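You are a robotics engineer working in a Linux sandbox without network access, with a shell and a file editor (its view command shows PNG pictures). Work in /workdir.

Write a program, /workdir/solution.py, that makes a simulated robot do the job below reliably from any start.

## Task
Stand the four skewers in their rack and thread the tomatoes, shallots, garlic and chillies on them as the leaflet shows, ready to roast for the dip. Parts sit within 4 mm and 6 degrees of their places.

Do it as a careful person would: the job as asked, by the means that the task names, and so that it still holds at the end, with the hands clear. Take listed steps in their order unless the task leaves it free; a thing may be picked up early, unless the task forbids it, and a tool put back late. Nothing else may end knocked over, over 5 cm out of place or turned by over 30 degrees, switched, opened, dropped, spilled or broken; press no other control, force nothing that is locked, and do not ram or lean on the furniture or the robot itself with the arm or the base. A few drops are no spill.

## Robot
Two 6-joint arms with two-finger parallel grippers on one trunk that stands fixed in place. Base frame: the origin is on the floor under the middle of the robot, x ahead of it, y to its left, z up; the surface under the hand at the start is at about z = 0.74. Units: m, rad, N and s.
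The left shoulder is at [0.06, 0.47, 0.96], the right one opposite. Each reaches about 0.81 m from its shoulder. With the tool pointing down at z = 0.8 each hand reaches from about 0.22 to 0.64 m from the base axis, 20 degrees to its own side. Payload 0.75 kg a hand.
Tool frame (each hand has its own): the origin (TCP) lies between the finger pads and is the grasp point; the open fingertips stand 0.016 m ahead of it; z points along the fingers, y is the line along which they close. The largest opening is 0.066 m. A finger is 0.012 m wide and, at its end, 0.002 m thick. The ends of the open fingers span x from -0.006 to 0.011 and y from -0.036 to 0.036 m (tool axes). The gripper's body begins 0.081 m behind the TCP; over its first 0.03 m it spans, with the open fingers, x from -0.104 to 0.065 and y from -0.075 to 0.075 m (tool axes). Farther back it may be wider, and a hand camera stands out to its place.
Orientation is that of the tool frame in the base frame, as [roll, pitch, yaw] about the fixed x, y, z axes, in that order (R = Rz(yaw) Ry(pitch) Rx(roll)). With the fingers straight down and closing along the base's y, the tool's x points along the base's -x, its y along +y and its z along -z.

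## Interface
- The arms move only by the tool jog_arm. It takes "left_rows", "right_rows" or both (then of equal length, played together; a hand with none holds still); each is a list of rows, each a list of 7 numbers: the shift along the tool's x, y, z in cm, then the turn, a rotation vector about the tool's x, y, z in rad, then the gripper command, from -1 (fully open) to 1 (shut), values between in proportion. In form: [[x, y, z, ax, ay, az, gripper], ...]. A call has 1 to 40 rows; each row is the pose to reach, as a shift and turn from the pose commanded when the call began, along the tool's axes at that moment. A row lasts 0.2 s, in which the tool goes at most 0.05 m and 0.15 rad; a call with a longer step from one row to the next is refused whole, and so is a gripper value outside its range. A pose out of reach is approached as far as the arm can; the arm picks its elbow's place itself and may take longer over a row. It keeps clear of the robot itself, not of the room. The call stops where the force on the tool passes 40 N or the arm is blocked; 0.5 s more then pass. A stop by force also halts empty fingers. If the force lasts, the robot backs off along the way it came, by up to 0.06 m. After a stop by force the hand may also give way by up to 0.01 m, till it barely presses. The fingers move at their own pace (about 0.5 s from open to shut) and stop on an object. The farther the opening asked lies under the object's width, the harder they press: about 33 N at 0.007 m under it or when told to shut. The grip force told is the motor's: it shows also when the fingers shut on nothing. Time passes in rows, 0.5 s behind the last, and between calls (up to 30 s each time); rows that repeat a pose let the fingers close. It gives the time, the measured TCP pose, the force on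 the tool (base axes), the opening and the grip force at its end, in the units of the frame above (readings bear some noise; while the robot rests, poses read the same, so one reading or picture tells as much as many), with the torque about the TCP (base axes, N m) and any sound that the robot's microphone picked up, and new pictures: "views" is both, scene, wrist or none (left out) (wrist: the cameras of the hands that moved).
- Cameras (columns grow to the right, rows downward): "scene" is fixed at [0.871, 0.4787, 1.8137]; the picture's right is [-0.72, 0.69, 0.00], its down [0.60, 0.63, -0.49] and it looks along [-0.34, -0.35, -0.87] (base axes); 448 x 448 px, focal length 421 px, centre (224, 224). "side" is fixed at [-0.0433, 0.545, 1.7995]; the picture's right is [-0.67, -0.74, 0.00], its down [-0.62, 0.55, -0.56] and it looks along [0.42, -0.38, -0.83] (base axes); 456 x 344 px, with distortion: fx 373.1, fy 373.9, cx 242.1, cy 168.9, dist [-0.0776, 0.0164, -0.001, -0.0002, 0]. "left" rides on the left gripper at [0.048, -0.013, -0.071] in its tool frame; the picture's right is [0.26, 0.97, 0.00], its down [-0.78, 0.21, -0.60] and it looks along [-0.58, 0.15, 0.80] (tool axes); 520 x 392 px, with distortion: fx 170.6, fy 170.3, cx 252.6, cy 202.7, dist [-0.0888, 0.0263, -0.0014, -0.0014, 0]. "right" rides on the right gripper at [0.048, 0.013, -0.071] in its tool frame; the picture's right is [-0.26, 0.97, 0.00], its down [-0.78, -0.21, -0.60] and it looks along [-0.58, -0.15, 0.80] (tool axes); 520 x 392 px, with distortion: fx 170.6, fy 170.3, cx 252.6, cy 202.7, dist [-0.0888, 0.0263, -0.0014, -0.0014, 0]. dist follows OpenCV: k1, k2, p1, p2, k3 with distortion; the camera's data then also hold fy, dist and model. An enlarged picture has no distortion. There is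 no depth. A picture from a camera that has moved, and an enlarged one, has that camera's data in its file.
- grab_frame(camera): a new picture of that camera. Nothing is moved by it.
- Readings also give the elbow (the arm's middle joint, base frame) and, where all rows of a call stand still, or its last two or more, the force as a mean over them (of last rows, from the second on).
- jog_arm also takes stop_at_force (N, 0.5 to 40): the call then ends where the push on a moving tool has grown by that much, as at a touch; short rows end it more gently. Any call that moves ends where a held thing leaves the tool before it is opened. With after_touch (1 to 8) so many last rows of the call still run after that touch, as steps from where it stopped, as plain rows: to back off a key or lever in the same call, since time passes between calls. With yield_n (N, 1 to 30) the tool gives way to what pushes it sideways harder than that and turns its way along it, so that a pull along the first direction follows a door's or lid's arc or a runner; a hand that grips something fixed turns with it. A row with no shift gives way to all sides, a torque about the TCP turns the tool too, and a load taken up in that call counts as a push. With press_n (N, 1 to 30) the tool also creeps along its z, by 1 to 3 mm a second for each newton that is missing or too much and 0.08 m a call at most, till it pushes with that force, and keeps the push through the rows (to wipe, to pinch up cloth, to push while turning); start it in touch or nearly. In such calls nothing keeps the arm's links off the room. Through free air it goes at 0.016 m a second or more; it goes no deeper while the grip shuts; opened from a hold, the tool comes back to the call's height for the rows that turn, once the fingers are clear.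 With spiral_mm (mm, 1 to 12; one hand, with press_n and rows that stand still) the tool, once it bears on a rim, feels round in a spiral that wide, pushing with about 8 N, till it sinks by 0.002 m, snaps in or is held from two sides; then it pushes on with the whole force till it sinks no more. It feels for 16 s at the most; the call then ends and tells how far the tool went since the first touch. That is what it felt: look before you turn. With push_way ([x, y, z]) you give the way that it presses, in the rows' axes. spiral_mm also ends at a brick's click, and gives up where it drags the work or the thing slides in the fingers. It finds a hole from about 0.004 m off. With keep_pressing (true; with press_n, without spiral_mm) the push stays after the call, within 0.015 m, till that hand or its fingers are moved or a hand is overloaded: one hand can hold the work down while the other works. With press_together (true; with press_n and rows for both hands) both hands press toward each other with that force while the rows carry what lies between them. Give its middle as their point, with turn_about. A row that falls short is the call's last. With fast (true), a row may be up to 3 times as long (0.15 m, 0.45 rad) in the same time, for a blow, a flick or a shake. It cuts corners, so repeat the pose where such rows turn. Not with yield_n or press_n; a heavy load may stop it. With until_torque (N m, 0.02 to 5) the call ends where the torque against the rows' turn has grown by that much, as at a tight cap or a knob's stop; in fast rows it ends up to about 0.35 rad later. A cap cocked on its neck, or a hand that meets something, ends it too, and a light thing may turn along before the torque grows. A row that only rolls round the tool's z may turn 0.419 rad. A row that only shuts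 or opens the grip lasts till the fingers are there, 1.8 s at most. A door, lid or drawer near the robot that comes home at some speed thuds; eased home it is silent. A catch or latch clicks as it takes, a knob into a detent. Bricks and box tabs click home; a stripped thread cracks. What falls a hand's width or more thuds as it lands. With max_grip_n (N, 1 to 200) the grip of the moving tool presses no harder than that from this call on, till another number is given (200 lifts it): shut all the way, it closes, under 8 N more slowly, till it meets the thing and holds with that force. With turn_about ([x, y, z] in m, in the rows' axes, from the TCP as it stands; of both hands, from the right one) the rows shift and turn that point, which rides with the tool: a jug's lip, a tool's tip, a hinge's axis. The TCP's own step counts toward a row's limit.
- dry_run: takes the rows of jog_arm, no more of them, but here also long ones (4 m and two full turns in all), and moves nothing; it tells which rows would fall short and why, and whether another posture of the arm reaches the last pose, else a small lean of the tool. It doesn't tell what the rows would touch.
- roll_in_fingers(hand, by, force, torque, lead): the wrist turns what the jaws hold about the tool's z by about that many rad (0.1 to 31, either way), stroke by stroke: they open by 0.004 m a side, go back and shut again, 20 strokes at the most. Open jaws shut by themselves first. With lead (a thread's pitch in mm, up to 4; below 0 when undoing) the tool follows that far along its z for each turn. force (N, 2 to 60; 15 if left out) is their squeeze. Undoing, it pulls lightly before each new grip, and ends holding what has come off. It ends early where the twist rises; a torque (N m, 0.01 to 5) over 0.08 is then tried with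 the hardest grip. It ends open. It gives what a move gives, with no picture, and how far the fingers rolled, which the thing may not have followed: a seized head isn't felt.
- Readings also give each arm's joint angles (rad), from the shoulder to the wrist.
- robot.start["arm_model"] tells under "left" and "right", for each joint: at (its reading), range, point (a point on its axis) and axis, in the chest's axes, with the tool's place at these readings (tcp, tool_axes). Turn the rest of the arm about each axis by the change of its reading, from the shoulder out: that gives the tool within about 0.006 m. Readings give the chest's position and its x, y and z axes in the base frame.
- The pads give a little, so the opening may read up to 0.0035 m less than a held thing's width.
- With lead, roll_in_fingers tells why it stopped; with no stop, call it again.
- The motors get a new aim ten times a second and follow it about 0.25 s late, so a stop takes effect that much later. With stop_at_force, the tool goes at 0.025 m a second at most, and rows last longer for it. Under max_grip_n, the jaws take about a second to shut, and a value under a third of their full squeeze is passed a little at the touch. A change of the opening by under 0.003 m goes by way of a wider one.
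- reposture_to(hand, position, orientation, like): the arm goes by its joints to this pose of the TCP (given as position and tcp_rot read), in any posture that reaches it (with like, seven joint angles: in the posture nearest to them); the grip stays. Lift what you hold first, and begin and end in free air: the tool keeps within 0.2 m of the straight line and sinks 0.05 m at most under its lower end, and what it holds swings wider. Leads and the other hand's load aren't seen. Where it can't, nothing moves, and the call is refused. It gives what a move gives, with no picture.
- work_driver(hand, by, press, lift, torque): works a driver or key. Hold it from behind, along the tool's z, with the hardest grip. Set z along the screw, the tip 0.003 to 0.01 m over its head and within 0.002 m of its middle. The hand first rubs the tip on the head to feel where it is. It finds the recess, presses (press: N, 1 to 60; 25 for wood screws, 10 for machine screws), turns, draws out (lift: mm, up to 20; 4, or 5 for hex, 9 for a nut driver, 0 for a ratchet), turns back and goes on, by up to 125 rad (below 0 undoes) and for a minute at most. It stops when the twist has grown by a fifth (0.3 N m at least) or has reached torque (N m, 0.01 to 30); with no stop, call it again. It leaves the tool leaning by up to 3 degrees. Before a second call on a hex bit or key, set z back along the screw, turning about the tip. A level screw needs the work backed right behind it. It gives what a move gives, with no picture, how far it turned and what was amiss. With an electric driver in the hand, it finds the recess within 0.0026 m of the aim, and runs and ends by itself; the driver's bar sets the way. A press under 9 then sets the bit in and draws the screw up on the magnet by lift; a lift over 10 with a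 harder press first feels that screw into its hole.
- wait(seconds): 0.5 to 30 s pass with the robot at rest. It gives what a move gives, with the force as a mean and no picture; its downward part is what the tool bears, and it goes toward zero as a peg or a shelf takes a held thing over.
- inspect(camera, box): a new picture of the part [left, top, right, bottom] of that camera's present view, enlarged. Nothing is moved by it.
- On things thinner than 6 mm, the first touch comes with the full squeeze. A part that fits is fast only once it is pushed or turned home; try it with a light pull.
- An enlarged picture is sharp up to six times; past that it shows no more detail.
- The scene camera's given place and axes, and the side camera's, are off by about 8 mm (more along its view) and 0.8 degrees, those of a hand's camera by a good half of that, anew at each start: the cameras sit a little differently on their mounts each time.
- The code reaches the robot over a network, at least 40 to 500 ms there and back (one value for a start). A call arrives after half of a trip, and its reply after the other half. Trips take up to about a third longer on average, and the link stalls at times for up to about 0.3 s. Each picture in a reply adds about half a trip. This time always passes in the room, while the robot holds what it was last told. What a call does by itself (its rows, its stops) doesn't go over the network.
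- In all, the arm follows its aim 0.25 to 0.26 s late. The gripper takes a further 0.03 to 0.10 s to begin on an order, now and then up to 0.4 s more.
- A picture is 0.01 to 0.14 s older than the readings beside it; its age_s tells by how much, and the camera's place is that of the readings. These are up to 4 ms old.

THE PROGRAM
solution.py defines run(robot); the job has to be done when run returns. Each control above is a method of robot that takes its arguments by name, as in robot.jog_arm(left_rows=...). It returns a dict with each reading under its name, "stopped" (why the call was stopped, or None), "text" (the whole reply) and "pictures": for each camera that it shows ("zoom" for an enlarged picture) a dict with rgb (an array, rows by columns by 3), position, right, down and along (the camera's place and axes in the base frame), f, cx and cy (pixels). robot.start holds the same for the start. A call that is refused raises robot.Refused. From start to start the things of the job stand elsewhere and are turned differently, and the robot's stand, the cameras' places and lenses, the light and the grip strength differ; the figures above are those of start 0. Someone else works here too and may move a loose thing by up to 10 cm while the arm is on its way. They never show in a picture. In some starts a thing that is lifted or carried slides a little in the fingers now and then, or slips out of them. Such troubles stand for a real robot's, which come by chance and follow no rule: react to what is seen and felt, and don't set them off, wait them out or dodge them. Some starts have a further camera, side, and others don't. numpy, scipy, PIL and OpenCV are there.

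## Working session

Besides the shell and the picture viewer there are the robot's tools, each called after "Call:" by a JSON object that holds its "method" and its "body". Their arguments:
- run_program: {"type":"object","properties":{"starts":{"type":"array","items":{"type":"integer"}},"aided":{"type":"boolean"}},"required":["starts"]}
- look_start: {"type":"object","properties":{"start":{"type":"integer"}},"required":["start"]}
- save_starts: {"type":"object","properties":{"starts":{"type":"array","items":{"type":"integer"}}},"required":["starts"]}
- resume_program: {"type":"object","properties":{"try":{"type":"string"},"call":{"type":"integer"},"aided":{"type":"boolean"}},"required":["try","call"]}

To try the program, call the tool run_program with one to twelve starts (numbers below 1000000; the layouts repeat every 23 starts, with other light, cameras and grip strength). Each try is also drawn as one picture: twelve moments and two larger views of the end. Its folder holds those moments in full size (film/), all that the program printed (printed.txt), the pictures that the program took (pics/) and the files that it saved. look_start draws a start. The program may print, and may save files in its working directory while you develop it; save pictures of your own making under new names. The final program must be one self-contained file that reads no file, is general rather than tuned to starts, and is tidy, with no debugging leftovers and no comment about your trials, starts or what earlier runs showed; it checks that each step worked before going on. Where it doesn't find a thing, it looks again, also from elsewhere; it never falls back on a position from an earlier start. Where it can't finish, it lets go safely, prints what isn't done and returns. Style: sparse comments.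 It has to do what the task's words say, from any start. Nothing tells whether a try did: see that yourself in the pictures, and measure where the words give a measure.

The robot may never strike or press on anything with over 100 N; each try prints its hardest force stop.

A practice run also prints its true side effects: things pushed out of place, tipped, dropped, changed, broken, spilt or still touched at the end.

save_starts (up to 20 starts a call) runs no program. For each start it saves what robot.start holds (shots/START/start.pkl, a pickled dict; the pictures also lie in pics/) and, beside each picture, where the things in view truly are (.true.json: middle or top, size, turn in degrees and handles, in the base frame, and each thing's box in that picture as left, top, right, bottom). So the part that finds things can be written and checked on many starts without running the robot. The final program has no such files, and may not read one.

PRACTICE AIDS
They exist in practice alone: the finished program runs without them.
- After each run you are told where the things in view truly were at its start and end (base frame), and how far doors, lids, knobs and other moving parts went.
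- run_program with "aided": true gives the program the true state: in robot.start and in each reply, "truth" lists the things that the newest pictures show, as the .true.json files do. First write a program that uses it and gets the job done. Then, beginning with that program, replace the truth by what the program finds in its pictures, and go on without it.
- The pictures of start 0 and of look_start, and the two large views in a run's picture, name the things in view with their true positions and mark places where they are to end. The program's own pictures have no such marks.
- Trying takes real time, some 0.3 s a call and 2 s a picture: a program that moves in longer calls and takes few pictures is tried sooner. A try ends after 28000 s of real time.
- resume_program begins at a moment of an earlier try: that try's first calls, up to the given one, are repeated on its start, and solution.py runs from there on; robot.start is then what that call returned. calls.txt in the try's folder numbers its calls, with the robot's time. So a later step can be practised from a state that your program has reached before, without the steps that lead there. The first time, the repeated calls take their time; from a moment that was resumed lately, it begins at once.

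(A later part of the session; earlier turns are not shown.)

```bash
cd /workdir && cat parts/60_scene.py parts/70_plan.py
```

```text
def moved(beads, pose):
    return np.c_[pose[0] + beads[:, :3] @ pose[1].T, beads[:, 3:]]


def upright(place):
    return Pose(place[0], rot(2, place[1]))


def rim(size, top, radius=0.004):
    x, y = size / 2 - radius
    xs, ys = (np.linspace(-k, k, int(k / 0.005)) for k in (x, y))
    return np.r_[lattice(xs, [-y, y], [top - radius], [radius]), lattice([-x, x], ys, [top - radius], [radius])]


RACK_BEADS = np.r_[rim(RACK_SIZE, RACK_RIM), lattice(SOCKETS[:, 0], [0], [0.012, 0.022], [0.015])]
TRAY_BEADS = rim(TRAY_SIZE, TRAY_RIM)
HOLDER_BEADS = np.r_[rim(HOLDER_SIZE, HOLDER_TOP, 0.006), rim(HOLDER_SIZE, HOLDER_TOP - 0.01, 0.006)]
LEAFLET_BEADS = moved(lattice([0.012], np.linspace(-0.205, 0.205, 17), np.linspace(0, 0.29, 12), [0.015]),
                      (np.zeros(3), rot(1, rad(25))))


def tip_heading(rack_yaw):
    """Where the tips are to point; the rack looks the same from both sides, so away from the robot."""
    return wrap(rack_yaw + TIP_ANGLE + rad(45), np.pi) - rad(45)


class Thing:
    def __init__(self, kind, point, axes):
        self.kind, self.pose = kind, Pose(point, axes)
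        self.socket = None
        self.lost = self.askew = False
        self.mendings, self.sought, self.size = 0, 0, 1.0

    @property
    def point(self):
        return self.pose.point

    def hulls(self, pose=None):
        return [moved(hull, pose or self.pose) for hull in self.kind.hulls]


class Scene:
    """What is known to lie where."""

    def __init__(self, views):
        self.things = []
        self.rack = find_rack(views)
        self.leaflet = find_leaflet(views)
        self.find_fixtures(views)

    def find_fixtures(self, views):
        self.shift_rack(find_rack(views))
        self.board, self.tray = find_trays(views)
        corners = slab(*TRAY_SIZE, 0, 0)
        self.front = min(moved(corners, upright(tray))[:, 0].min() for tray in (self.board, self.tray))
        if sum(t.kind is SKEWER for t in self.mounted()) < len(SOCKETS):
            self.holder = find_holder(views, self.board)

    def shift_rack(self, place):
        """Notes the rack's new place; whatever stands on it goes with it."""
        yaw = tip_heading(place.yaw) - TIP_ANGLE
        if self.mounted():
            yaw = self.rack.yaw + wrap(place.yaw - self.rack.yaw, np.pi)
        place = Place(np.r_[place.point[:2], np.clip(place.point[2], TABLE - 0.004, TABLE + 0.004)], yaw)
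        motion = carry(upright(place), invert(upright(self.rack)))
        for thing in self.mounted():
            thing.pose = carry(motion, thing.pose)
        self.rack = place

    def mounted(self):
        return [t for t in self.things if t.socket is not None]

    def loose(self, *kinds):
        return [t for t in self.things if t.socket is None and t.kind in kinds]

    def over_trays(self, points):
        return np.minimum(beyond(self.board, TRAY_SIZE, points), beyond(self.tray, TRAY_SIZE, points))

    def floor(self, points):
        return TABLE + PLATE * (self.over_trays(points) < 0)

    def resting_height(self, kind, point):
        """The height of a vegetable's middle, unless it may lie on a rim."""
        gap = self.over_trays(point)
        clear = gap > 0.012 or gap < -0.022
        return self.floor(point) + kind.half if clear else None

    def sockets(self):
        return moved(SOCKETS + SEAT * UP, upright(self.rack))

    def stack(self, socket):
        return sorted((t for t in self.things if t.socket == socket), key=lambda t: t.point[2])

    def obstacles(self, ignore=(), rack=True):
        fixed = [(TRAY_BEADS, self.board), (TRAY_BEADS, self.tray), (HOLDER_BEADS, self.holder),
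                 (LEAFLET_BEADS, self.leaflet)] + [(RACK_BEADS, self.rack)] * rack
        return np.concatenate([moved(beads, upright(place)) for beads, place in fixed]
                              + [moved(t.kind.beads, t.pose) for t in self.things if t not in ignore])


def box(xs, ys, zs):
    return lattice(xs, ys, zs) / 1000


def faces(points):
    return np.unique(ConvexHull(points).equations.round(6), axis=0).astype(np.float32)


PALM = [box((-30, 30), (-75, 75), (-125, -81)), box((-104, 0), (-24, 24), (-140, -83)),
        box((30, 67), (-36, 36), (-115, -62)), box((-48, 48), (-48, 48), (-235, -110))]
PALM_FACES = [faces(piece) for piece in PALM]
FINGER_FACES = [faces(BLADE + [0, 0, 0.001]), faces(KNUCKLE)]


def clearance(arm, pose, opening, beads, load=None):
    """Least gap between the beads and the hand, its forearm and its load, for each of many poses."""
    points, axes = pose
    opening = np.broadcast_to(opening, len(points))
    gaps = np.empty(len(points))
    q = arm.joints(points, axes)
    for k in range(0, len(points), 200):
        p, a = points[k:k + 200], axes[k:k + 200]
        wrist = p - HAND * a[..., 2]
        back = -(rot(2, q[k:k + 200, 0]) @ rot(1, q[k:k + 200, 1] + q[k:k + 200, 2]))[..., 2]
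        low = (p[:, None] + np.concatenate(PALM) @ a.transpose(0, 2, 1))[..., 2].min(-1) - TABLE - PLATE
        i, j = np.nonzero(norm(beads[:, :3] - p[:, None]) < 0.11 + 2 * np.clip(beads[:, 2] - p[:, 2:] + 0.04, 0, 0.15))
        local = np.einsum('ki,kij->kj', beads[j, :3] - p[i], a[i]).astype(np.float32)
        side = np.c_[local[:, 0], np.abs(local[:, 1]) - opening[k + i] / 2, local[:, 2]]
        gap = np.min([(side @ f[:, :3].T + f[:, 3]).max(-1, initial=-1) for f in FINGER_FACES]
                     + [(local @ f[:, :3].T + f[:, 3]).max(-1, initial=-1) for f in PALM_FACES], 0)
        offset = beads[j, :3] - wrist[i]
        along = np.clip((offset * back[i]).sum(-1), 0, FOREARM)
        gap = np.minimum(gap, norm(offset - along[:, None] * back[i]) - 0.04)
        if load is not None:
            gap = np.minimum(gap, (norm(local[:, None] - load[:, :3]) - load[:, 3]).min(-1, initial=1))
        np.minimum.at(low, i, gap - beads[j, 3])
        gaps[k:k + 200] = low
    return gaps


AZIMUTHS, TILTS = rad(np.arange(0, 360, 10)), rad([-12, 0, 10, 20, 28, 35, 42, 50])
AZIMUTH, TILT = lattice(AZIMUTHS, TILTS).T
HOVER = 0.045
Grips = namedtuple('Grips', 'pose width cost nudge')
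Goal = namedtuple('Goal', 'point yaw lift skewer')


def grips_of(kind):
    """Tool poses in a thing's own frame, the width that each grips, how poor a grip it is,
    and whether it is only fit to nudge the thing into line with the fingers."""
    axes = tool_axes(AZIMUTH, TILT)
    depth = min(kind.half - 0.0025, 0.009) / (np.cos(TILT) + np.abs(np.sin(TILT)))
    pad = np.c_[0.003 + np.sign(TILT) * np.maximum(0.006 - depth, 0), 0 * depth, 0.016 - depth]
    point = kind.grip * UP - (axes @ pad[..., None])[..., 0]
    along, across = kind.points @ heading(AZIMUTH).T, kind.points @ heading(AZIMUTH + np.pi / 2).T
    width = 2 * (np.abs(across) * (np.abs(along) < 0.013)).max(0)
    askew = np.abs(wrap(AZIMUTH, np.pi))
    cost = np.where(kind.pointed & (askew > rad(55)), np.inf, kind.fussy * np.sin(2 * askew) ** 2)
    if kind is SKEWER:
        cost += 0.6 * (TILT / rad(40)) ** 2 + 4 * ramp(TILT, rad(20), 0)
    else:
        cost += 1.5 * (TILT / rad(40)) ** 2 + 3 * ramp(TILT, rad(36), rad(50))
    return Grips(Pose(point, axes), width, cost, kind.pointed & (askew > rad(15)))


def pick_from(pose, index):
    return Pose(pose[0][index], pose[1][index])


def effort(arm, pose, lift, opening, beads):
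    """How hard it is to come down to each of these tool poses from that much higher."""
    spare = np.minimum(arm.spare(*pose), arm.spare(*lifted(pose, lift)))
    cost = np.where(spare > 0.15, 4 * ramp(spare, 1, 0.15) ** 2, np.inf)
    near = np.flatnonzero(spare > 0.15)
    pose, opening = pick_from(pose, near), np.broadcast_to(opening, len(spare))[near]
    gap = np.min([clearance(arm, lifted(pose, height), opening, beads) + 0.1 * height
                  for height in np.linspace(0, np.max(lift), int(np.max(lift) / 0.04) + 1)], 0)
    cost[near] += 2 * (np.maximum(0.012 - gap, 0) / 0.012) ** 2 + 15 * ramp(gap, 0.002, -0.002)
    return cost


def pick_effort(scene, arm, thing):
    """The effort of each grip on a thing where it is, and the opening to come down with."""
    grips = grips_of(thing.kind)
    beads = scene.obstacles([thing] + (scene.stack(thing.socket) if thing.socket is not None else []))
    pose = carry(thing.pose, grips.pose)
    margins = np.array([0.018, 0.008])
    costs = [effort(arm, pose, HOVER, grips.width + margin, beads) + 0.008 / margin for margin in margins]
    return np.min(costs, 0) + grips.cost, grips.width + margins[np.argmin(costs, 0)]


def goal_yaws(kind, goal):
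    return AZIMUTHS if not kind.period else goal.yaw + np.arange(0, 6, kind.period)


def shortfall(goal, pose):
    """How far above its goal a vegetable has to be let go for the skewer's tip to clear the palm."""
    if goal.skewer is None:
        return np.zeros(pose.point.shape[:-1])
    tip = goal.skewer.point + SKEWER.length * UP
    return np.maximum(((pose.point - tip) * pose.axes[..., 2]).sum(-1) - 0.074, 0) / -pose.axes[..., 2, 2]


def goal_effort(scene, arm, thing, goal, pose, width):
    beads = scene.obstacles([thing] + (scene.stack(goal.skewer.socket) if goal.skewer else []))
    short = shortfall(goal, pose)
    return effort(arm, lifted(pose, short), goal.lift - short, width + 0.012, beads) + 50 * short


def put_effort(scene, arm, thing, goal):
    """The effort of bringing a thing to its goal with each grip."""
    grips = grips_of(thing.kind)
    pose = carry(Pose(goal.point, rot(2, goal.yaw)), grips.pose)
    cost = goal_effort(scene, arm, thing, goal, pose, grips.width).reshape(len(AZIMUTHS), -1)
    turns = np.round((goal_yaws(thing.kind, goal) - goal.yaw) / AZIMUTHS[1]).astype(int)
    return np.min([np.roll(cost, -turn, 0) for turn in turns], 0).ravel()


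class Stops:
    """Free places to lay a vegetable down on its way, and the effort of each grip at each heading there."""

    def __init__(self, scene, arms, thing, keep_off=()):
        kind, grips = thing.kind, grips_of(thing.kind)
        beads = scene.obstacles([thing])
        points = lattice(np.arange(scene.front + 0.02, 0.6, 0.02), np.arange(-0.3, 0.45, 0.02), [0.0])
        room = (norm(points[:, None, :2] - beads[:, :2]) - beads[:, 3]).min(-1) - kind.reach
        for place in [scene.rack, *keep_off]:
            room = np.minimum(room, beyond(place, RACK_SIZE, points) - kind.reach - 0.01)
        far = np.max([norm((points - arm.base)[:, :2]) for arm in arms], 0)
        chosen = []
        for k in np.argsort(far - np.minimum(room, 0.04)):
            if room[k] > 0.012 and len(chosen) < 24 and all(norm(points[k] - p) > 0.035 for p in chosen):
                chosen.append(points[k])
        if not chosen:
            raise Trouble('no free place to lay a %s down' % kind.name)
        self.points = np.array(chosen)
        self.points[:, 2] = scene.floor(self.points) + kind.half
        self.costs = {}
        for arm in arms:
            cost = np.array([effort(arm, Pose(point + grips.pose.point, grips.pose.axes), HOVER,
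                                    grips.width.min() + 0.02, beads) for point in self.points])
            cost = cost.reshape(len(chosen), len(AZIMUTHS), -1)
            turned = np.stack([np.roll(cost, -turn, 1) for turn in range(len(AZIMUTHS))], 1)
            self.costs[arm] = turned.reshape(len(chosen), len(AZIMUTHS), -1)


def onward(scene, arms, thing, goal, stops):
    """For each stop and heading, the effort of taking the thing up again and to its goal."""
    grips = grips_of(thing.kind)
    extra = np.where(grips.nudge, np.inf, grips.cost)
    if goal is None:
        return np.minimum((stops.costs[arms[0]] + extra).min(-1), 5)
    return np.min([(stops.costs[arm] + extra + put_effort(scene, arm, thing, goal)).min(-1) for arm in arms], 0)


def choose_grip(scene, arms, thing, goal, keep_off=()):
    """The arm, grip and opening to take a thing with, and whether it goes straight to its goal."""
    picks = {arm: pick_effort(scene, arm, thing) for arm in arms}
    nudge = grips_of(thing.kind).nudge
    firm = {arm: np.where(nudge, np.inf, picks[arm][0]) for arm in arms}
    options = [(np.where(nudge & (thing.socket is None), picks[arm][0] + 7, np.inf), arm, False) for arm in arms]
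    if goal:
        options += [(firm[arm] + put_effort(scene, arm, thing, goal), arm, True) for arm in arms]
    if thing.kind is not SKEWER and min(cost.min() for cost, _, _ in options) > 5:
        stops = Stops(scene, arms, thing, keep_off)
        rest = onward(scene, arms, thing, goal, stops)[..., None]
        for arm in arms:
            options.append((firm[arm] + (stops.costs[arm] + rest).min((0, 1)) + 4, arm, False))
    cost, arm, direct = min(options, key=lambda option: option[0].min())
    if not np.isfinite(cost.min()):
        raise Trouble('no way to bring a %s to its place' % thing.kind.name)
    return arm, cost.argmin(), picks[arm][1][cost.argmin()], direct, cost.min()


def choose_stop(scene, arms, arm, goal, keep_off=()):
    """Where to lay down what the arm holds."""
    thing = arm.load
    stops = Stops(scene, arms, thing, keep_off)
    rest = onward(scene, arms, thing, goal, stops)
    places = Pose(np.repeat(stops.points, len(AZIMUTHS), 0), np.tile(rot(2, AZIMUTHS), (len(stops.points), 1, 1)))
    cost = effort(arm, carry(places, invert(arm.hold)), HOVER, arm.width + 0.016, scene.obstacles([thing]))
    best = np.argmin(cost + np.minimum(rest, 100).ravel())
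    if not np.isfinite(cost[best]):
        raise Trouble('no place in reach to lay a %s down' % thing.kind.name)
    return Goal(places.point[best], yaw_of(places.axes[best]), HOVER, None)


def rack_efforts(scene, arms, points, yaws):
    """How awkward the sockets of racks at these places are for threading (left) and for skewers (right)."""
    sockets = points[:, None] * [1, 1, 0] + SOCKETS[:, :1] * heading(yaws)[:, None]
    left, right = arms
    outward = np.arctan2(*(sockets - right.base)[..., 1::-1].transpose(2, 0, 1))
    along = (yaws + TIP_ANGLE if scene.mounted() else tip_heading(yaws))[:, None] + 0 * outward
    total = 0
    for arm, azimuth, tilts, heights in ((left, along, (0, 10, 20, 28, 35), (0.87, 0.945)),
                                         (right, outward, (20, 28, 35, 42, 50), (0.825, 0.875))):
        costs = []
        for tilt in tilts:
            axes = tool_axes(azimuth, rad(tilt))
            spare = np.min([arm.spare(sockets + z * UP, axes) for z in heights], 0)
            beyond_reach = np.maximum(norm(sockets + heights[1] * UP - HAND * axes[..., 2] - arm.base) - 0.6, 0)
            costs.append(8 * ramp(spare, 1.1, 0.3) ** 2 + 150 * beyond_reach + 1.2 * ((tilt - tilts[0]) / 30) ** 2)
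        total = total + np.min(costs, 0).sum(-1)
    return total


Drag = namedtuple('Drag', 'cost arm grip way blocking')


def dragged(rack, arms, shifts, steps=10):
    """The ways of a rack drawn by points that far along it; it trails like a cart."""
    grips = rack.point + arms[:, None] * heading(rack.yaw)
    yaws = [np.full(len(arms), rack.yaw)]
    for _ in range(steps):
        across = (shifts * heading(yaws[-1] + np.pi / 2)).sum(-1) / steps
        yaws.append(yaws[-1] + across * arms / (arms ** 2 + 0.08 ** 2))
    yaws = np.array(yaws).T
    grips = grips[:, None] + shifts[:, None] * np.linspace(0, 1, steps + 1)[:, None]
    return grips - arms[:, None, None] * heading(yaws), yaws


def rack_grip(scene, arms, along, way):
    """The best grip on that socket for drawing the rack that way."""
    axes = tool_axes(AZIMUTH, TILT)
    grips = Pose([along, 0, SOCKET_TOP - 0.008] - axes @ [0.003, 0, 0.008], axes)
    beads = scene.obstacles([t for t in scene.loose(*KINDS) if beyond(way[0], RACK_SIZE, t.point) > 0.06]
                            + scene.mounted(), rack=False)
    aboard = [moved(t.kind.beads, t.pose) for t in scene.mounted()]
    ends = [carry(upright(place), grips) for place in way[::5]]
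    pull = unit(ends[-1].point - ends[0].point)
    cost = (TILT / rad(40)) ** 2 + 1.5 * (1 - (ends[1].axes[..., 1] * pull).sum(-1) ** 2)
    costs = [cost + np.max([effort(arm, end, HOVER, 0.05, np.concatenate([beads] + aboard * (end is ends[0])))
                            for end in ends], 0) for arm in arms]
    side, index = np.unravel_index(np.argmin(costs), np.shape(costs))
    return costs[side][index], arms[side], pick_from(grips, index)


def choose_drag(scene, arms):
    """The drag that best brings the rack into both arms' reach, or None if it stands well."""
    rack = scene.rack
    along, x, y = lattice(SOCKETS[:, 0], *[np.arange(-0.18, 0.181, 0.015)] * 2).T
    points, yaws = dragged(rack, along, np.c_[x, y, 0 * x])
    edge = rim(RACK_SIZE, 0, 0)[::4, :3]
    outlines = points[:, ::2, None] + edge @ rot(2, -yaws[:, ::2])
    room = np.minimum(scene.over_trays(outlines), outlines[..., 0] - scene.front + 0.03).min(-1)
    free = np.flatnonzero(room[:, 1:].min(-1) > min(room[0, 0] - 0.001, 0.012))
    costs = rack_efforts(scene, arms, points[free, -1], yaws[free, -1]) + 8 * np.hypot(x, y)[free] + 3
    loose = scene.loose(*KINDS)
    spots = np.array([t.point for t in loose]).reshape(-1, 3)
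    local = ((spots - points[free, :, None]) @ rot(2, yaws[free]))
    hit = outside(local, RACK_SIZE).min(1) < np.array([t.kind.reach + 0.008 for t in loose])
    costs += 1.5 * hit.sum(-1)
    as_is = rack_efforts(scene, arms, rack.point[None], np.array([rack.yaw]))[0]
    best = Drag(as_is - 6 * bool(scene.mounted()), None, None, None, None)
    for k in np.argsort(costs)[:60]:
        if costs[k] < best.cost:
            way = [Place(*place) for place in zip(points[free[k]], yaws[free[k]])]
            cost, arm, grip = rack_grip(scene, arms, along[free[k]], way)
            if costs[k] + cost < best.cost:
                best = Drag(costs[k] + cost, arm, grip, way, [t for t, h in zip(loose, hit[k]) if h])
    note('  drag cost', best.cost)  # dev
    return best if best.arm else None


def vantage(scene, arm, point, height, near, steepness):
    """A tool pose at that height with a clear view of a point, not far from the joint angles near."""
    axes = tool_axes(*lattice(AZIMUTHS, rad([-45, -32, -20, -10, 0, 15, 30, 45])).T)
    eye, sight = axes @ arm.eye()[0], axes @ unit(np.array([-0.14, 0, 1]))
    pose = Pose(point - eye - sight * (point[2] - height - eye[:, 2:]) / sight[:, 2:], axes)
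    cost = (effort(arm, pose, 0, WIDEST, scene.obstacles([arm.load])) + steepness * (1 + sight[:, 2])
            + 0.5 * norm(arm.joints(*pose) - near))
    if not np.isfinite(cost.min()):
        raise Trouble('a place is out of sight of the %s hand' % arm.side)
    return pick_from(pose, cost.argmin())


def raised(arm, pose, height):
    """The pose taken up to that height, and drawn in as far as the arm's reach asks."""
    point = pose.point + max(height - pose.point[2], 0) * UP
    inward = unit((arm.base - point + HAND * pose.axes[:, 2]) * [1, 1, 0])
    points = point + np.arange(0, 0.15, 0.005)[:, None] * inward
    spare = np.minimum(arm.spare(points, pose.axes), min(arm.spare(*pose), 1) - 1e-6)
    return Pose(points[spare.argmax()], pose.axes)


def route(scene, arm, goal, opening):
    """A clear joint path: up, across and down."""
    start = arm.pose()
    beads = scene.obstacles([arm.load])
    load = moved(arm.load.kind.beads, arm.hold) if arm.load else None
    best = -np.inf, None
    for height in (0, 0.85, 0.9, 0.95, 0.99, 1.03, 1.08):
        first, second = raised(arm, start, height), raised(arm, goal, height)
        a, b = arm.joints(*first), arm.joints(*second)
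        across = np.linspace(a, b, int(max(np.abs(b - a) / [0.06, 0.06, 0.06, 0.12, 0.12, 0.12])) + 2)
        path = np.clip(np.r_[arm.line(*first), across, arm.line(*goal, start=second)], JOINT_MIN, JOINT_MAX)
        poses = arm.pose(np.r_[[arm.q], path])
        gaps = clearance(arm, poses, opening, beads, load)
        wanted = np.min([gaps[k] + 0.25 * norm(poses.point - poses.point[k]) for k in (0, -1)], 0)
        dip = poses.point[:, 2].min() - min(start.point[2], goal.point[2], 0.85) + 0.005
        margin = min((gaps - np.minimum(wanted, 0.025)).min() + 0.002, dip)
        if margin > best[0]:
            best = margin, path
        if margin > 0:
            break
    return best[1]
```

```bash
cd /workdir && sed -n 1,330p parts/80_job.py
```

```text
# x, y, z, azimuth, tilt, lean
SURVEY = {
    'left': [(0.33, 0.42, 1.05, 0, 5, 0), (0.42, 0.55, 0.98, 25, 15, 15), (0.56, 0.47, 0.97, -20, 5, -15),
             (0.58, 0.30, 0.99, 20, 0, 0), (0.46, 0.30, 0.90, -75, 20, 0), (0.36, 0.28, 0.92, 40, 25, -10),
             (0.30, 0.16, 1.0, -10, -5, 20), (0.40, 0.06, 1.0, -60, 0, 0), (0.55, 0.12, 1.02, -25, 25, -15),
             (0.47, 0.17, 0.97, 70, 0, -15), (0.30, 0.03, 1.05, -100, 15, 0), (0.36, 0.2, 1.1, -30, 10, 0)],
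    'right': [(0.33, -0.42, 1.05, 0, 5, 0), (0.42, -0.55, 1.0, 30, 15, -15), (0.56, -0.42, 1.02, 20, 5, 15),
              (0.56, -0.25, 1.03, 70, 10, 0), (0.36, -0.28, 1.0, -10, 15, 15), (0.30, -0.16, 1.0, 10, -5, -20),
              (0.40, -0.06, 1.0, 70, 0, 0), (0.52, -0.05, 1.02, 45, 30, 15), (0.33, 0.04, 0.97, 100, 20, 0),
              (0.42, 0.10, 1.0, 60, 35, -10), (0.28, 0.0, 0.93, 20, 15, 20), (0.36, -0.1, 1.1, 40, 15, 0)]}


Errand = namedtuple('Errand', 'socket limit keep_off')


def survey_pose(x, y, z, *angles):
    return Pose(np.array([x, y, z]), tool_axes(*rad(angles)))


def parking(arm):
    return Pose(np.array([0.25, arm.base[1], 1.08]), tool_axes(0.0, 0.0))


def tip_of(skewer):
    return skewer.point + SKEWER.length * skewer.pose.axes[:, 2]


def turn_between(first, second):
    return norm(logm(first.T @ second))


class Cook:
    """The two arms, and what they can see and do."""

    def __init__(self, robot):
        self.arms = [Arm(robot, side) for side in ('left', 'right')]
        self.scene = self.active = None
        self.safe_height = 0.0
        self.rack_seen = self.scene_seen = True

    # Moving about

    def travel(self, arm, pose, opening=None):
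        if self.active not in (None, arm):
            self.park(self.active)
        self.active, self.safe_height = arm, pose.point[2]
        if opening is not None:
            arm.opening = min(opening, WIDEST)
        if self.scene:
            arm.follow(route(self.scene, arm, pose, max(arm.opening, arm.width)))
        else:
            arm.follow(np.linspace(arm.q, arm.joints(*pose), 4)[1:])

    def park(self, arm):
        self.travel(arm, parking(arm))
        self.active = None

    def rise(self, arm):
        arm.move(*lifted(arm.pose(), max(self.safe_height - arm.pose().point[2], 0.005)), step=0.015)

    def release(self, arm):
        arm.holds(None, None)
        arm.set_opening(arm.width + 0.014)
        self.rise(arm)

    def look_from_above(self, arm, point, height, near=None, steepness=8):
        pose = vantage(self.scene, arm, point, height, arm.joints(*near) if near else arm.q, steepness)
        self.travel(arm, pose, None if arm.load else WIDEST)

    # Taking stock

    def tour(self, arm, lowest, shift):
        views, close = [], []
        for k, pose in enumerate(SURVEY[arm.side]):
            pose = survey_pose(*pose)
            self.travel(arm, raised(arm, Pose(pose.point + shift, pose.axes), lowest), None if arm.load else WIDEST)
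            views.append(arm.look())
            if k % 3 == 0 and not self.scene:
                close.append(arm.look(carry(arm.pose(), (FINGERTIP, np.eye(3))).point, 0.08))
        return views, close

    def survey(self, shift):
        """Calibrates the arms and finds everything."""
        for arm in self.arms:
            arm.resync()
        self.park(self.arms[1])
        views, tips = {}, {}
        for arm in self.arms:
            views[arm], close = self.tour(arm, 0, shift)
            arm.white, tips[arm] = grey_point(views[arm]), fingertips(close)
        groups, axes = calibrate(self.arms, views, tips)
        places = adjust(self.arms, groups, tips)
        scene = Scene(sum(views.values(), []))
        kinds = [group[0].kind for group in groups]
        heights = [scene.resting_height(kind, place) for kind, place in zip(kinds, places)]
        places = adjust(self.arms, groups, tips, heights)
        scene.things += [Thing(SKEWER, slot + PLATE * UP, np.eye(3)) for slot in moved(SLOTS, upright(scene.holder))]
        scene.things += [Thing(kind, place, rot(2, yaw_of(a))) for kind, place, a in zip(kinds, places, axes)]
        self.scene, self.scene_seen = scene, all(kinds.count(kind) == len(SOCKETS) for kind in KINDS)
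        note('survey', [kinds.count(k) for k in KINDS], [len(t) for t in tips.values()])  # dev
        LOG.append(('cal', [a.errors.copy() for a in self.arms], [(t.kind.name, t.pose) for t in scene.things], scene.rack))  # dev

    def take_stock(self):
        """Finds the rack and all loose things afresh."""
        scene = self.scene
        shift = 0.02 * heading(self.arms[0].reply['clock'])
        views = [view for arm in self.arms for view in self.tour(arm, 0.98, shift)[0]]
        scene.find_fixtures(views)
        scene.things = scene.mounted() + [arm.load for arm in self.arms if arm.load]
        seen = [s for view in views for s in self.strays(view, KINDS)]
        for group in cluster(seen, np.array([ground(s) for s in seen]), 0.015):
            point = np.median([ground(s) for s in group[:4]], 0)
            result = fit_piece([s.view for s in group[:4]], group[0].kind, point, None, [0.003] * 3 + [0.01] * 3)
            if result.score > 0.4:
                scene.things.append(Thing(group[0].kind, *result[:2]))
        for slot in moved(SLOTS, upright(scene.holder)) + PLATE * UP:
            near = sorted(views, key=lambda view: norm(view.point - slot))[:4]
            result = fit(near, SKEWER.parts[:2], slot, np.eye(3), [0.003, 0.003, 0.001, 0.01, 0.01, 1e-4])
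            note('  slot', result.scores)  # dev
            if result.scores[1] > 0.4:
                scene.things.append(Thing(SKEWER, *result[:2]))
        self.rack_seen = self.scene_seen = True
        note('stock', [len(scene.loose(k)) for k in (SKEWER, *KINDS)])  # dev

    def strays(self, view, kinds, sought=None):
        """Sightings that no known thing accounts for."""
        known = [t for t in self.scene.things if not t.lost and t is not sought and t.kind is not SKEWER]
        return [s for s in sightings(view, kinds)
                if all(norm(np.cross((t.point - view.point) @ view.axes, s.ray)) > 0.7 * t.kind.reach
                       for t in known if t.kind.colour is s.kind.colour)]

    def nearest_arm(self, point):
        return min(self.arms, key=lambda arm: norm(arm.base - point) - 0.1 * (arm is self.active) + bool(arm.load))

    def search(self, thing):
        """Looks round the place where a thing was last."""
        if thing.socket is not None and thing.sought < 2:
            thing.sought += 1
            self.search_rack()
            return self.review(self.active, thing.socket)
        self.scene_seen, thing.socket = False, None
        if thing.kind is SKEWER:
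            return
        last = thing.point * [1, 1, 0] + TABLE * UP
        arm = self.nearest_arm(last)
        for height in (0.96, 1.04):
            self.look_from_above(arm, last, height)
            seen = [ground(s) for s in self.strays(arm.look(), [thing.kind])]
            if seen:
                thing.pose = Pose(min(seen, key=lambda point: norm(point - last)), np.eye(3))
                thing.lost, self.scene_seen = False, True
                note('found', thing.kind.name, thing.point)  # dev
                return

    def search_rack(self):
        self.scene_seen = False
        arm = self.active or self.nearest_arm(self.scene.rack.point)
        views = []
        for end in self.scene.sockets()[[0, -1]]:
            self.look_from_above(arm, end, 1.01, steepness=3)
            views.append(arm.look())
        best = self.fit_rack(views, self.scene.rack)
        if best.score < 0.7:
            point, yaw = find_rack(views)
            best = max((self.fit_rack(views, Place(point + shift * heading(yaw), yaw))
                        for shift in np.arange(-3, 4) * 0.015), key=lambda f: f.score)
        self.scene.shift_rack(Place(best.point, yaw_of(best.axes)))
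        self.spot_rack(views)
        self.rack_seen = self.scene_seen = True

    # Measuring

    def masked(self, view, hulls):
        arm = view.arm
        return view.without(hulls + (arm.load.hulls(carry(view.tool, arm.hold)) if arm.load else []))

    def fit_rack(self, views, place):
        scene = self.scene
        motion = carry(upright(place), invert(upright(scene.rack)))
        aboard = [hull for t in scene.mounted() for hull in t.hulls(carry(motion, t.pose))]
        views = [self.masked(view, aboard) for view in views]
        result = fit(views, [RACK_PLATE], *upright(place), [0.005, 0.005, 0.0007, 0.002, 0.002, 0.05])
        return fit(views, [RACK_PLATE] + RACK_RINGS, *result[:2], [0.002, 0.002, 0.001, 0.004, 0.004, 0.007], 4)

    def spot_rack(self, views):
        """Measures the rack; it has to be about where it was."""
        result = self.fit_rack(views, self.scene.rack)
        trace('rack', result, upright(self.scene.rack))  # dev
        if result.score < 0.5 or result.count < 30:
            self.rack_seen = False
            raise Trouble('the rack is not where it was')
        self.scene.shift_rack(Place(result.point, yaw_of(result.axes)))

    def rack_view(self, arm, socket):
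        return arm.look((self.scene.sockets()[socket] + self.scene.rack.point) / 2, 0.26)

    def check_rack(self, arm, socket, near):
        """Measures the rack from a safe height, on the way to a pose."""
        self.look_from_above(arm, self.scene.sockets()[socket], 1.0 if arm.load else 0.97, near, 0)
        self.spot_rack([self.rack_view(arm, socket)])

    def fit_loose(self, views, thing, point):
        kind = thing.kind
        height = thing.socket is None and self.scene.resting_height(kind, point)
        loose = [0.0007, 0.01, 0.01] if height else [0.002, 0.1, 0.1]
        point = np.r_[point[:2], height or point[2]]
        result = fit_piece(views, kind, point, None, [0.003, 0.003, *loose, 1e-4, 0.015])
        return fit(views, kind.parts, *result[:2], [0.001, 0.001, *loose, 0.1 if kind.period else 1e-4, 0.015])

    def spot(self, view, thing):
        """Measures a thing that is to be picked up."""
        kind = thing.kind
        if kind is SKEWER:
            result = fit([view], kind.parts, *thing.pose, [0.003, 0.003, 0.001, 0.02, 0.02, 1e-4], 4)
        else:
            result = self.fit_loose([view], thing, thing.point)
            if result.score < 0.8 and thing.socket is None:
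                others = [self.fit_loose([view], thing, ground(s)) for s in self.strays(view, [kind], thing)]
                result = max([result] + others, key=lambda f: f.score)
            turn = yaw_of(result.axes) - yaw_of(thing.pose.axes)
            result = result._replace(axes=result.axes @ rot(2, wrap(turn, kind.period or 1e-9) - turn))
        self.accept(thing, result)

    def respot(self, view, thing):
        """Measures a thing again just before it is gripped, as this posture has it."""
        yaw = 0.02 if thing.kind.pointed else 1e-4
        result = fit([view], thing.kind.parts, *thing.pose, [0.0015, 0.0015, 0.001, 0.005, 0.005, yaw, 0.015])
        self.accept(thing, result)

    def accept(self, thing, result):
        trace('spot ' + thing.kind.name, result, thing.pose)  # dev
        if result.score < 0.65 or result.count < 25:
            thing.lost = True
            raise Trouble('a %s is not where it was' % thing.kind.name)
        thing.pose = Pose(*result[:2])
        audit(thing)  # dev

    def close_up(self, arm, thing):
        if thing.kind is SKEWER:
            return arm.look(thing.point + 0.07 * UP, 0.17)
        return arm.look(thing.point, 2 * thing.kind.reach + 0.04)

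    def spot_grasp(self, arm):
        """Measures the load while it still rests, when its height tells how far it is from the camera."""
        thing, kind = arm.load, arm.load.kind
        views = [self.close_up(arm, thing)]
        sigma = [0.0012, 0.0012, 0.0005, 0.04, 0.04, 0.08 if kind.pointed else 1e-4, 0.025]
        turns = [0, -wrap(np.arctan2(*arm.hold.axes[1, :2]), np.pi)][:1 + kind.pointed]
        result = max((fit(views, kind.held(arm.hold), thing.point, thing.pose.axes @ rot(2, turn), sigma)
                      for turn in turns), key=lambda f: f.score)
        trace('grasp ' + kind.name, result, thing.pose)  # dev
        if result.score < 0.7:
            arm.holds(None, None)
            raise Trouble('the %s moved as it was gripped' % kind.name)
        thing.size = result.size
        arm.holds(thing, carry(invert(arm.pose()), result[:2]))
        audit(thing)  # dev

    def spot_load(self, arm):
        """Measures how the load sits in the fingers; returns how far that has changed."""
        thing, kind, hold = arm.load, arm.load.kind, arm.hold
        if kind is SKEWER:
            view = arm.look(thing.point + 0.04 * UP, 0.13)
            sigma = [0.001, 0.001, 0.001, 0.02, 0.07, 1e-4, 0.005]
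        else:
            view = self.close_up(arm, thing)
            sigma = [0.001, 0.0007, 0.001, 0.04, 0.07, 0.04, 0.006]
        views, parts = [view.in_tool()], kind.held(hold)
        result = fit(views, parts, *hold, sigma, 3, kind.grip * UP, thing.size)
        for widen in (3, 6):
            if result.score < 0.85:
                wide = fit(views, parts, *hold, np.multiply(sigma, [widen, 1, widen, 2, widen, 2, 1]), 5,
                           kind.grip * UP, thing.size)
                result = wide if wide.score > result.score + 0.05 else result
        if not kind.pointed:
            result = result._replace(axes=result.axes @ rot(2, -logm(hold.axes.T @ result.axes)[2]))
        trace('load ' + kind.name, result, hold)  # dev
        if result.score < 0.68 or result.count < 15:
            return np.inf
        arm.holds(thing, Pose(*result[:2]))
        audit(thing)  # dev
        return norm(result.point - hold.point) + 0.015 * turn_between(result.axes, hold.axes)

    def guard_shift(self, arm):
        """How far the guard of a held skewer has moved; its handle may be hidden."""
        view = arm.look(arm.load.point + SKEWER.guard * UP, 0.08).in_tool()
        result = fit([view], SKEWER.parts[1:2], *arm.hold, [0.0015] * 3 + [0.01] * 3)
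        trace('load guard skewer', result, arm.hold)  # dev
        return norm(result.point - arm.hold.point) if result.score > 0.45 else np.inf

    def spot_skewer(self, views, socket):
        """Measures the bare part of a skewer in the rack; returns where its foot is."""
        skewer, *pieces = self.scene.stack(socket)
        views = [self.masked(view, [hull for piece in pieces for hull in piece.hulls()]) for view in views]
        parts, foot = SKEWER.parts[2 if pieces else 1:], self.scene.sockets()[socket]
        result = fit(views, parts, foot, np.eye(3), [0.002, 0.002, 0.0012, 0.01, 0.01, 1e-4], 4)
        leaning = fit(views, parts, foot, np.eye(3), [0.002, 0.002, 0.0012, 0.045, 0.045, 1e-4], 5)
        result = leaning if leaning.score > result.score + 0.05 else result
        trace('skewer', result, (foot, np.eye(3)))  # dev
        if result.score < 0.6 or result.count < 10:
            self.rack_seen = False
            raise Trouble('a skewer is not seen in its socket')
        skewer.pose = Pose(*result[:2])
        audit(skewer)  # dev
        return tip_of(skewer) - SKEWER.length * UP if result.axes[2, 2] > np.cos(rad(1.5)) else skewer.point

    def review(self, arm, socket):
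        """Checks that the topmost thing of a socket sits as the leaflet shows."""
        *below, top = self.scene.stack(socket)
        kind = top.kind
        middle = top.point + 0.1 * UP * (kind is SKEWER)
        self.look_from_above(arm, middle, 0.95, steepness=8 if below else 0)
        views = [arm.look(middle, 2 * kind.reach + 0.04 if below else 0.16)]
        self.spot_rack([self.rack_view(arm, socket)])
        top.lost = True
        if not below:
            self.spot_skewer(views, socket)
            top.lost = False
            return
        goal = self.goal(kind, socket)
        yaw = goal.yaw + wrap(yaw_of(top.pose.axes) - goal.yaw, kind.period or 2 * np.pi)
        sigma = [0.002, 0.002, 0.0012, 0.02, 0.02, 0.1 if kind.period else 1e-4, 0.015]
        result = fit(views, kind.parts, goal.point, rot(2, yaw), sigma)
        if result.score < 0.8:
            wide = fit_piece(views, kind, goal.point, None, [0.005, 0.005, 0.002, 0.04, 0.04, 1e-4, 0.015])
            result = max(result, fit(views, kind.parts, *wide[:2], sigma), key=lambda f: f.score)
        trace('on ' + kind.name, result, upright((goal.point, yaw)))  # dev
        if result.score < 0.55:
```

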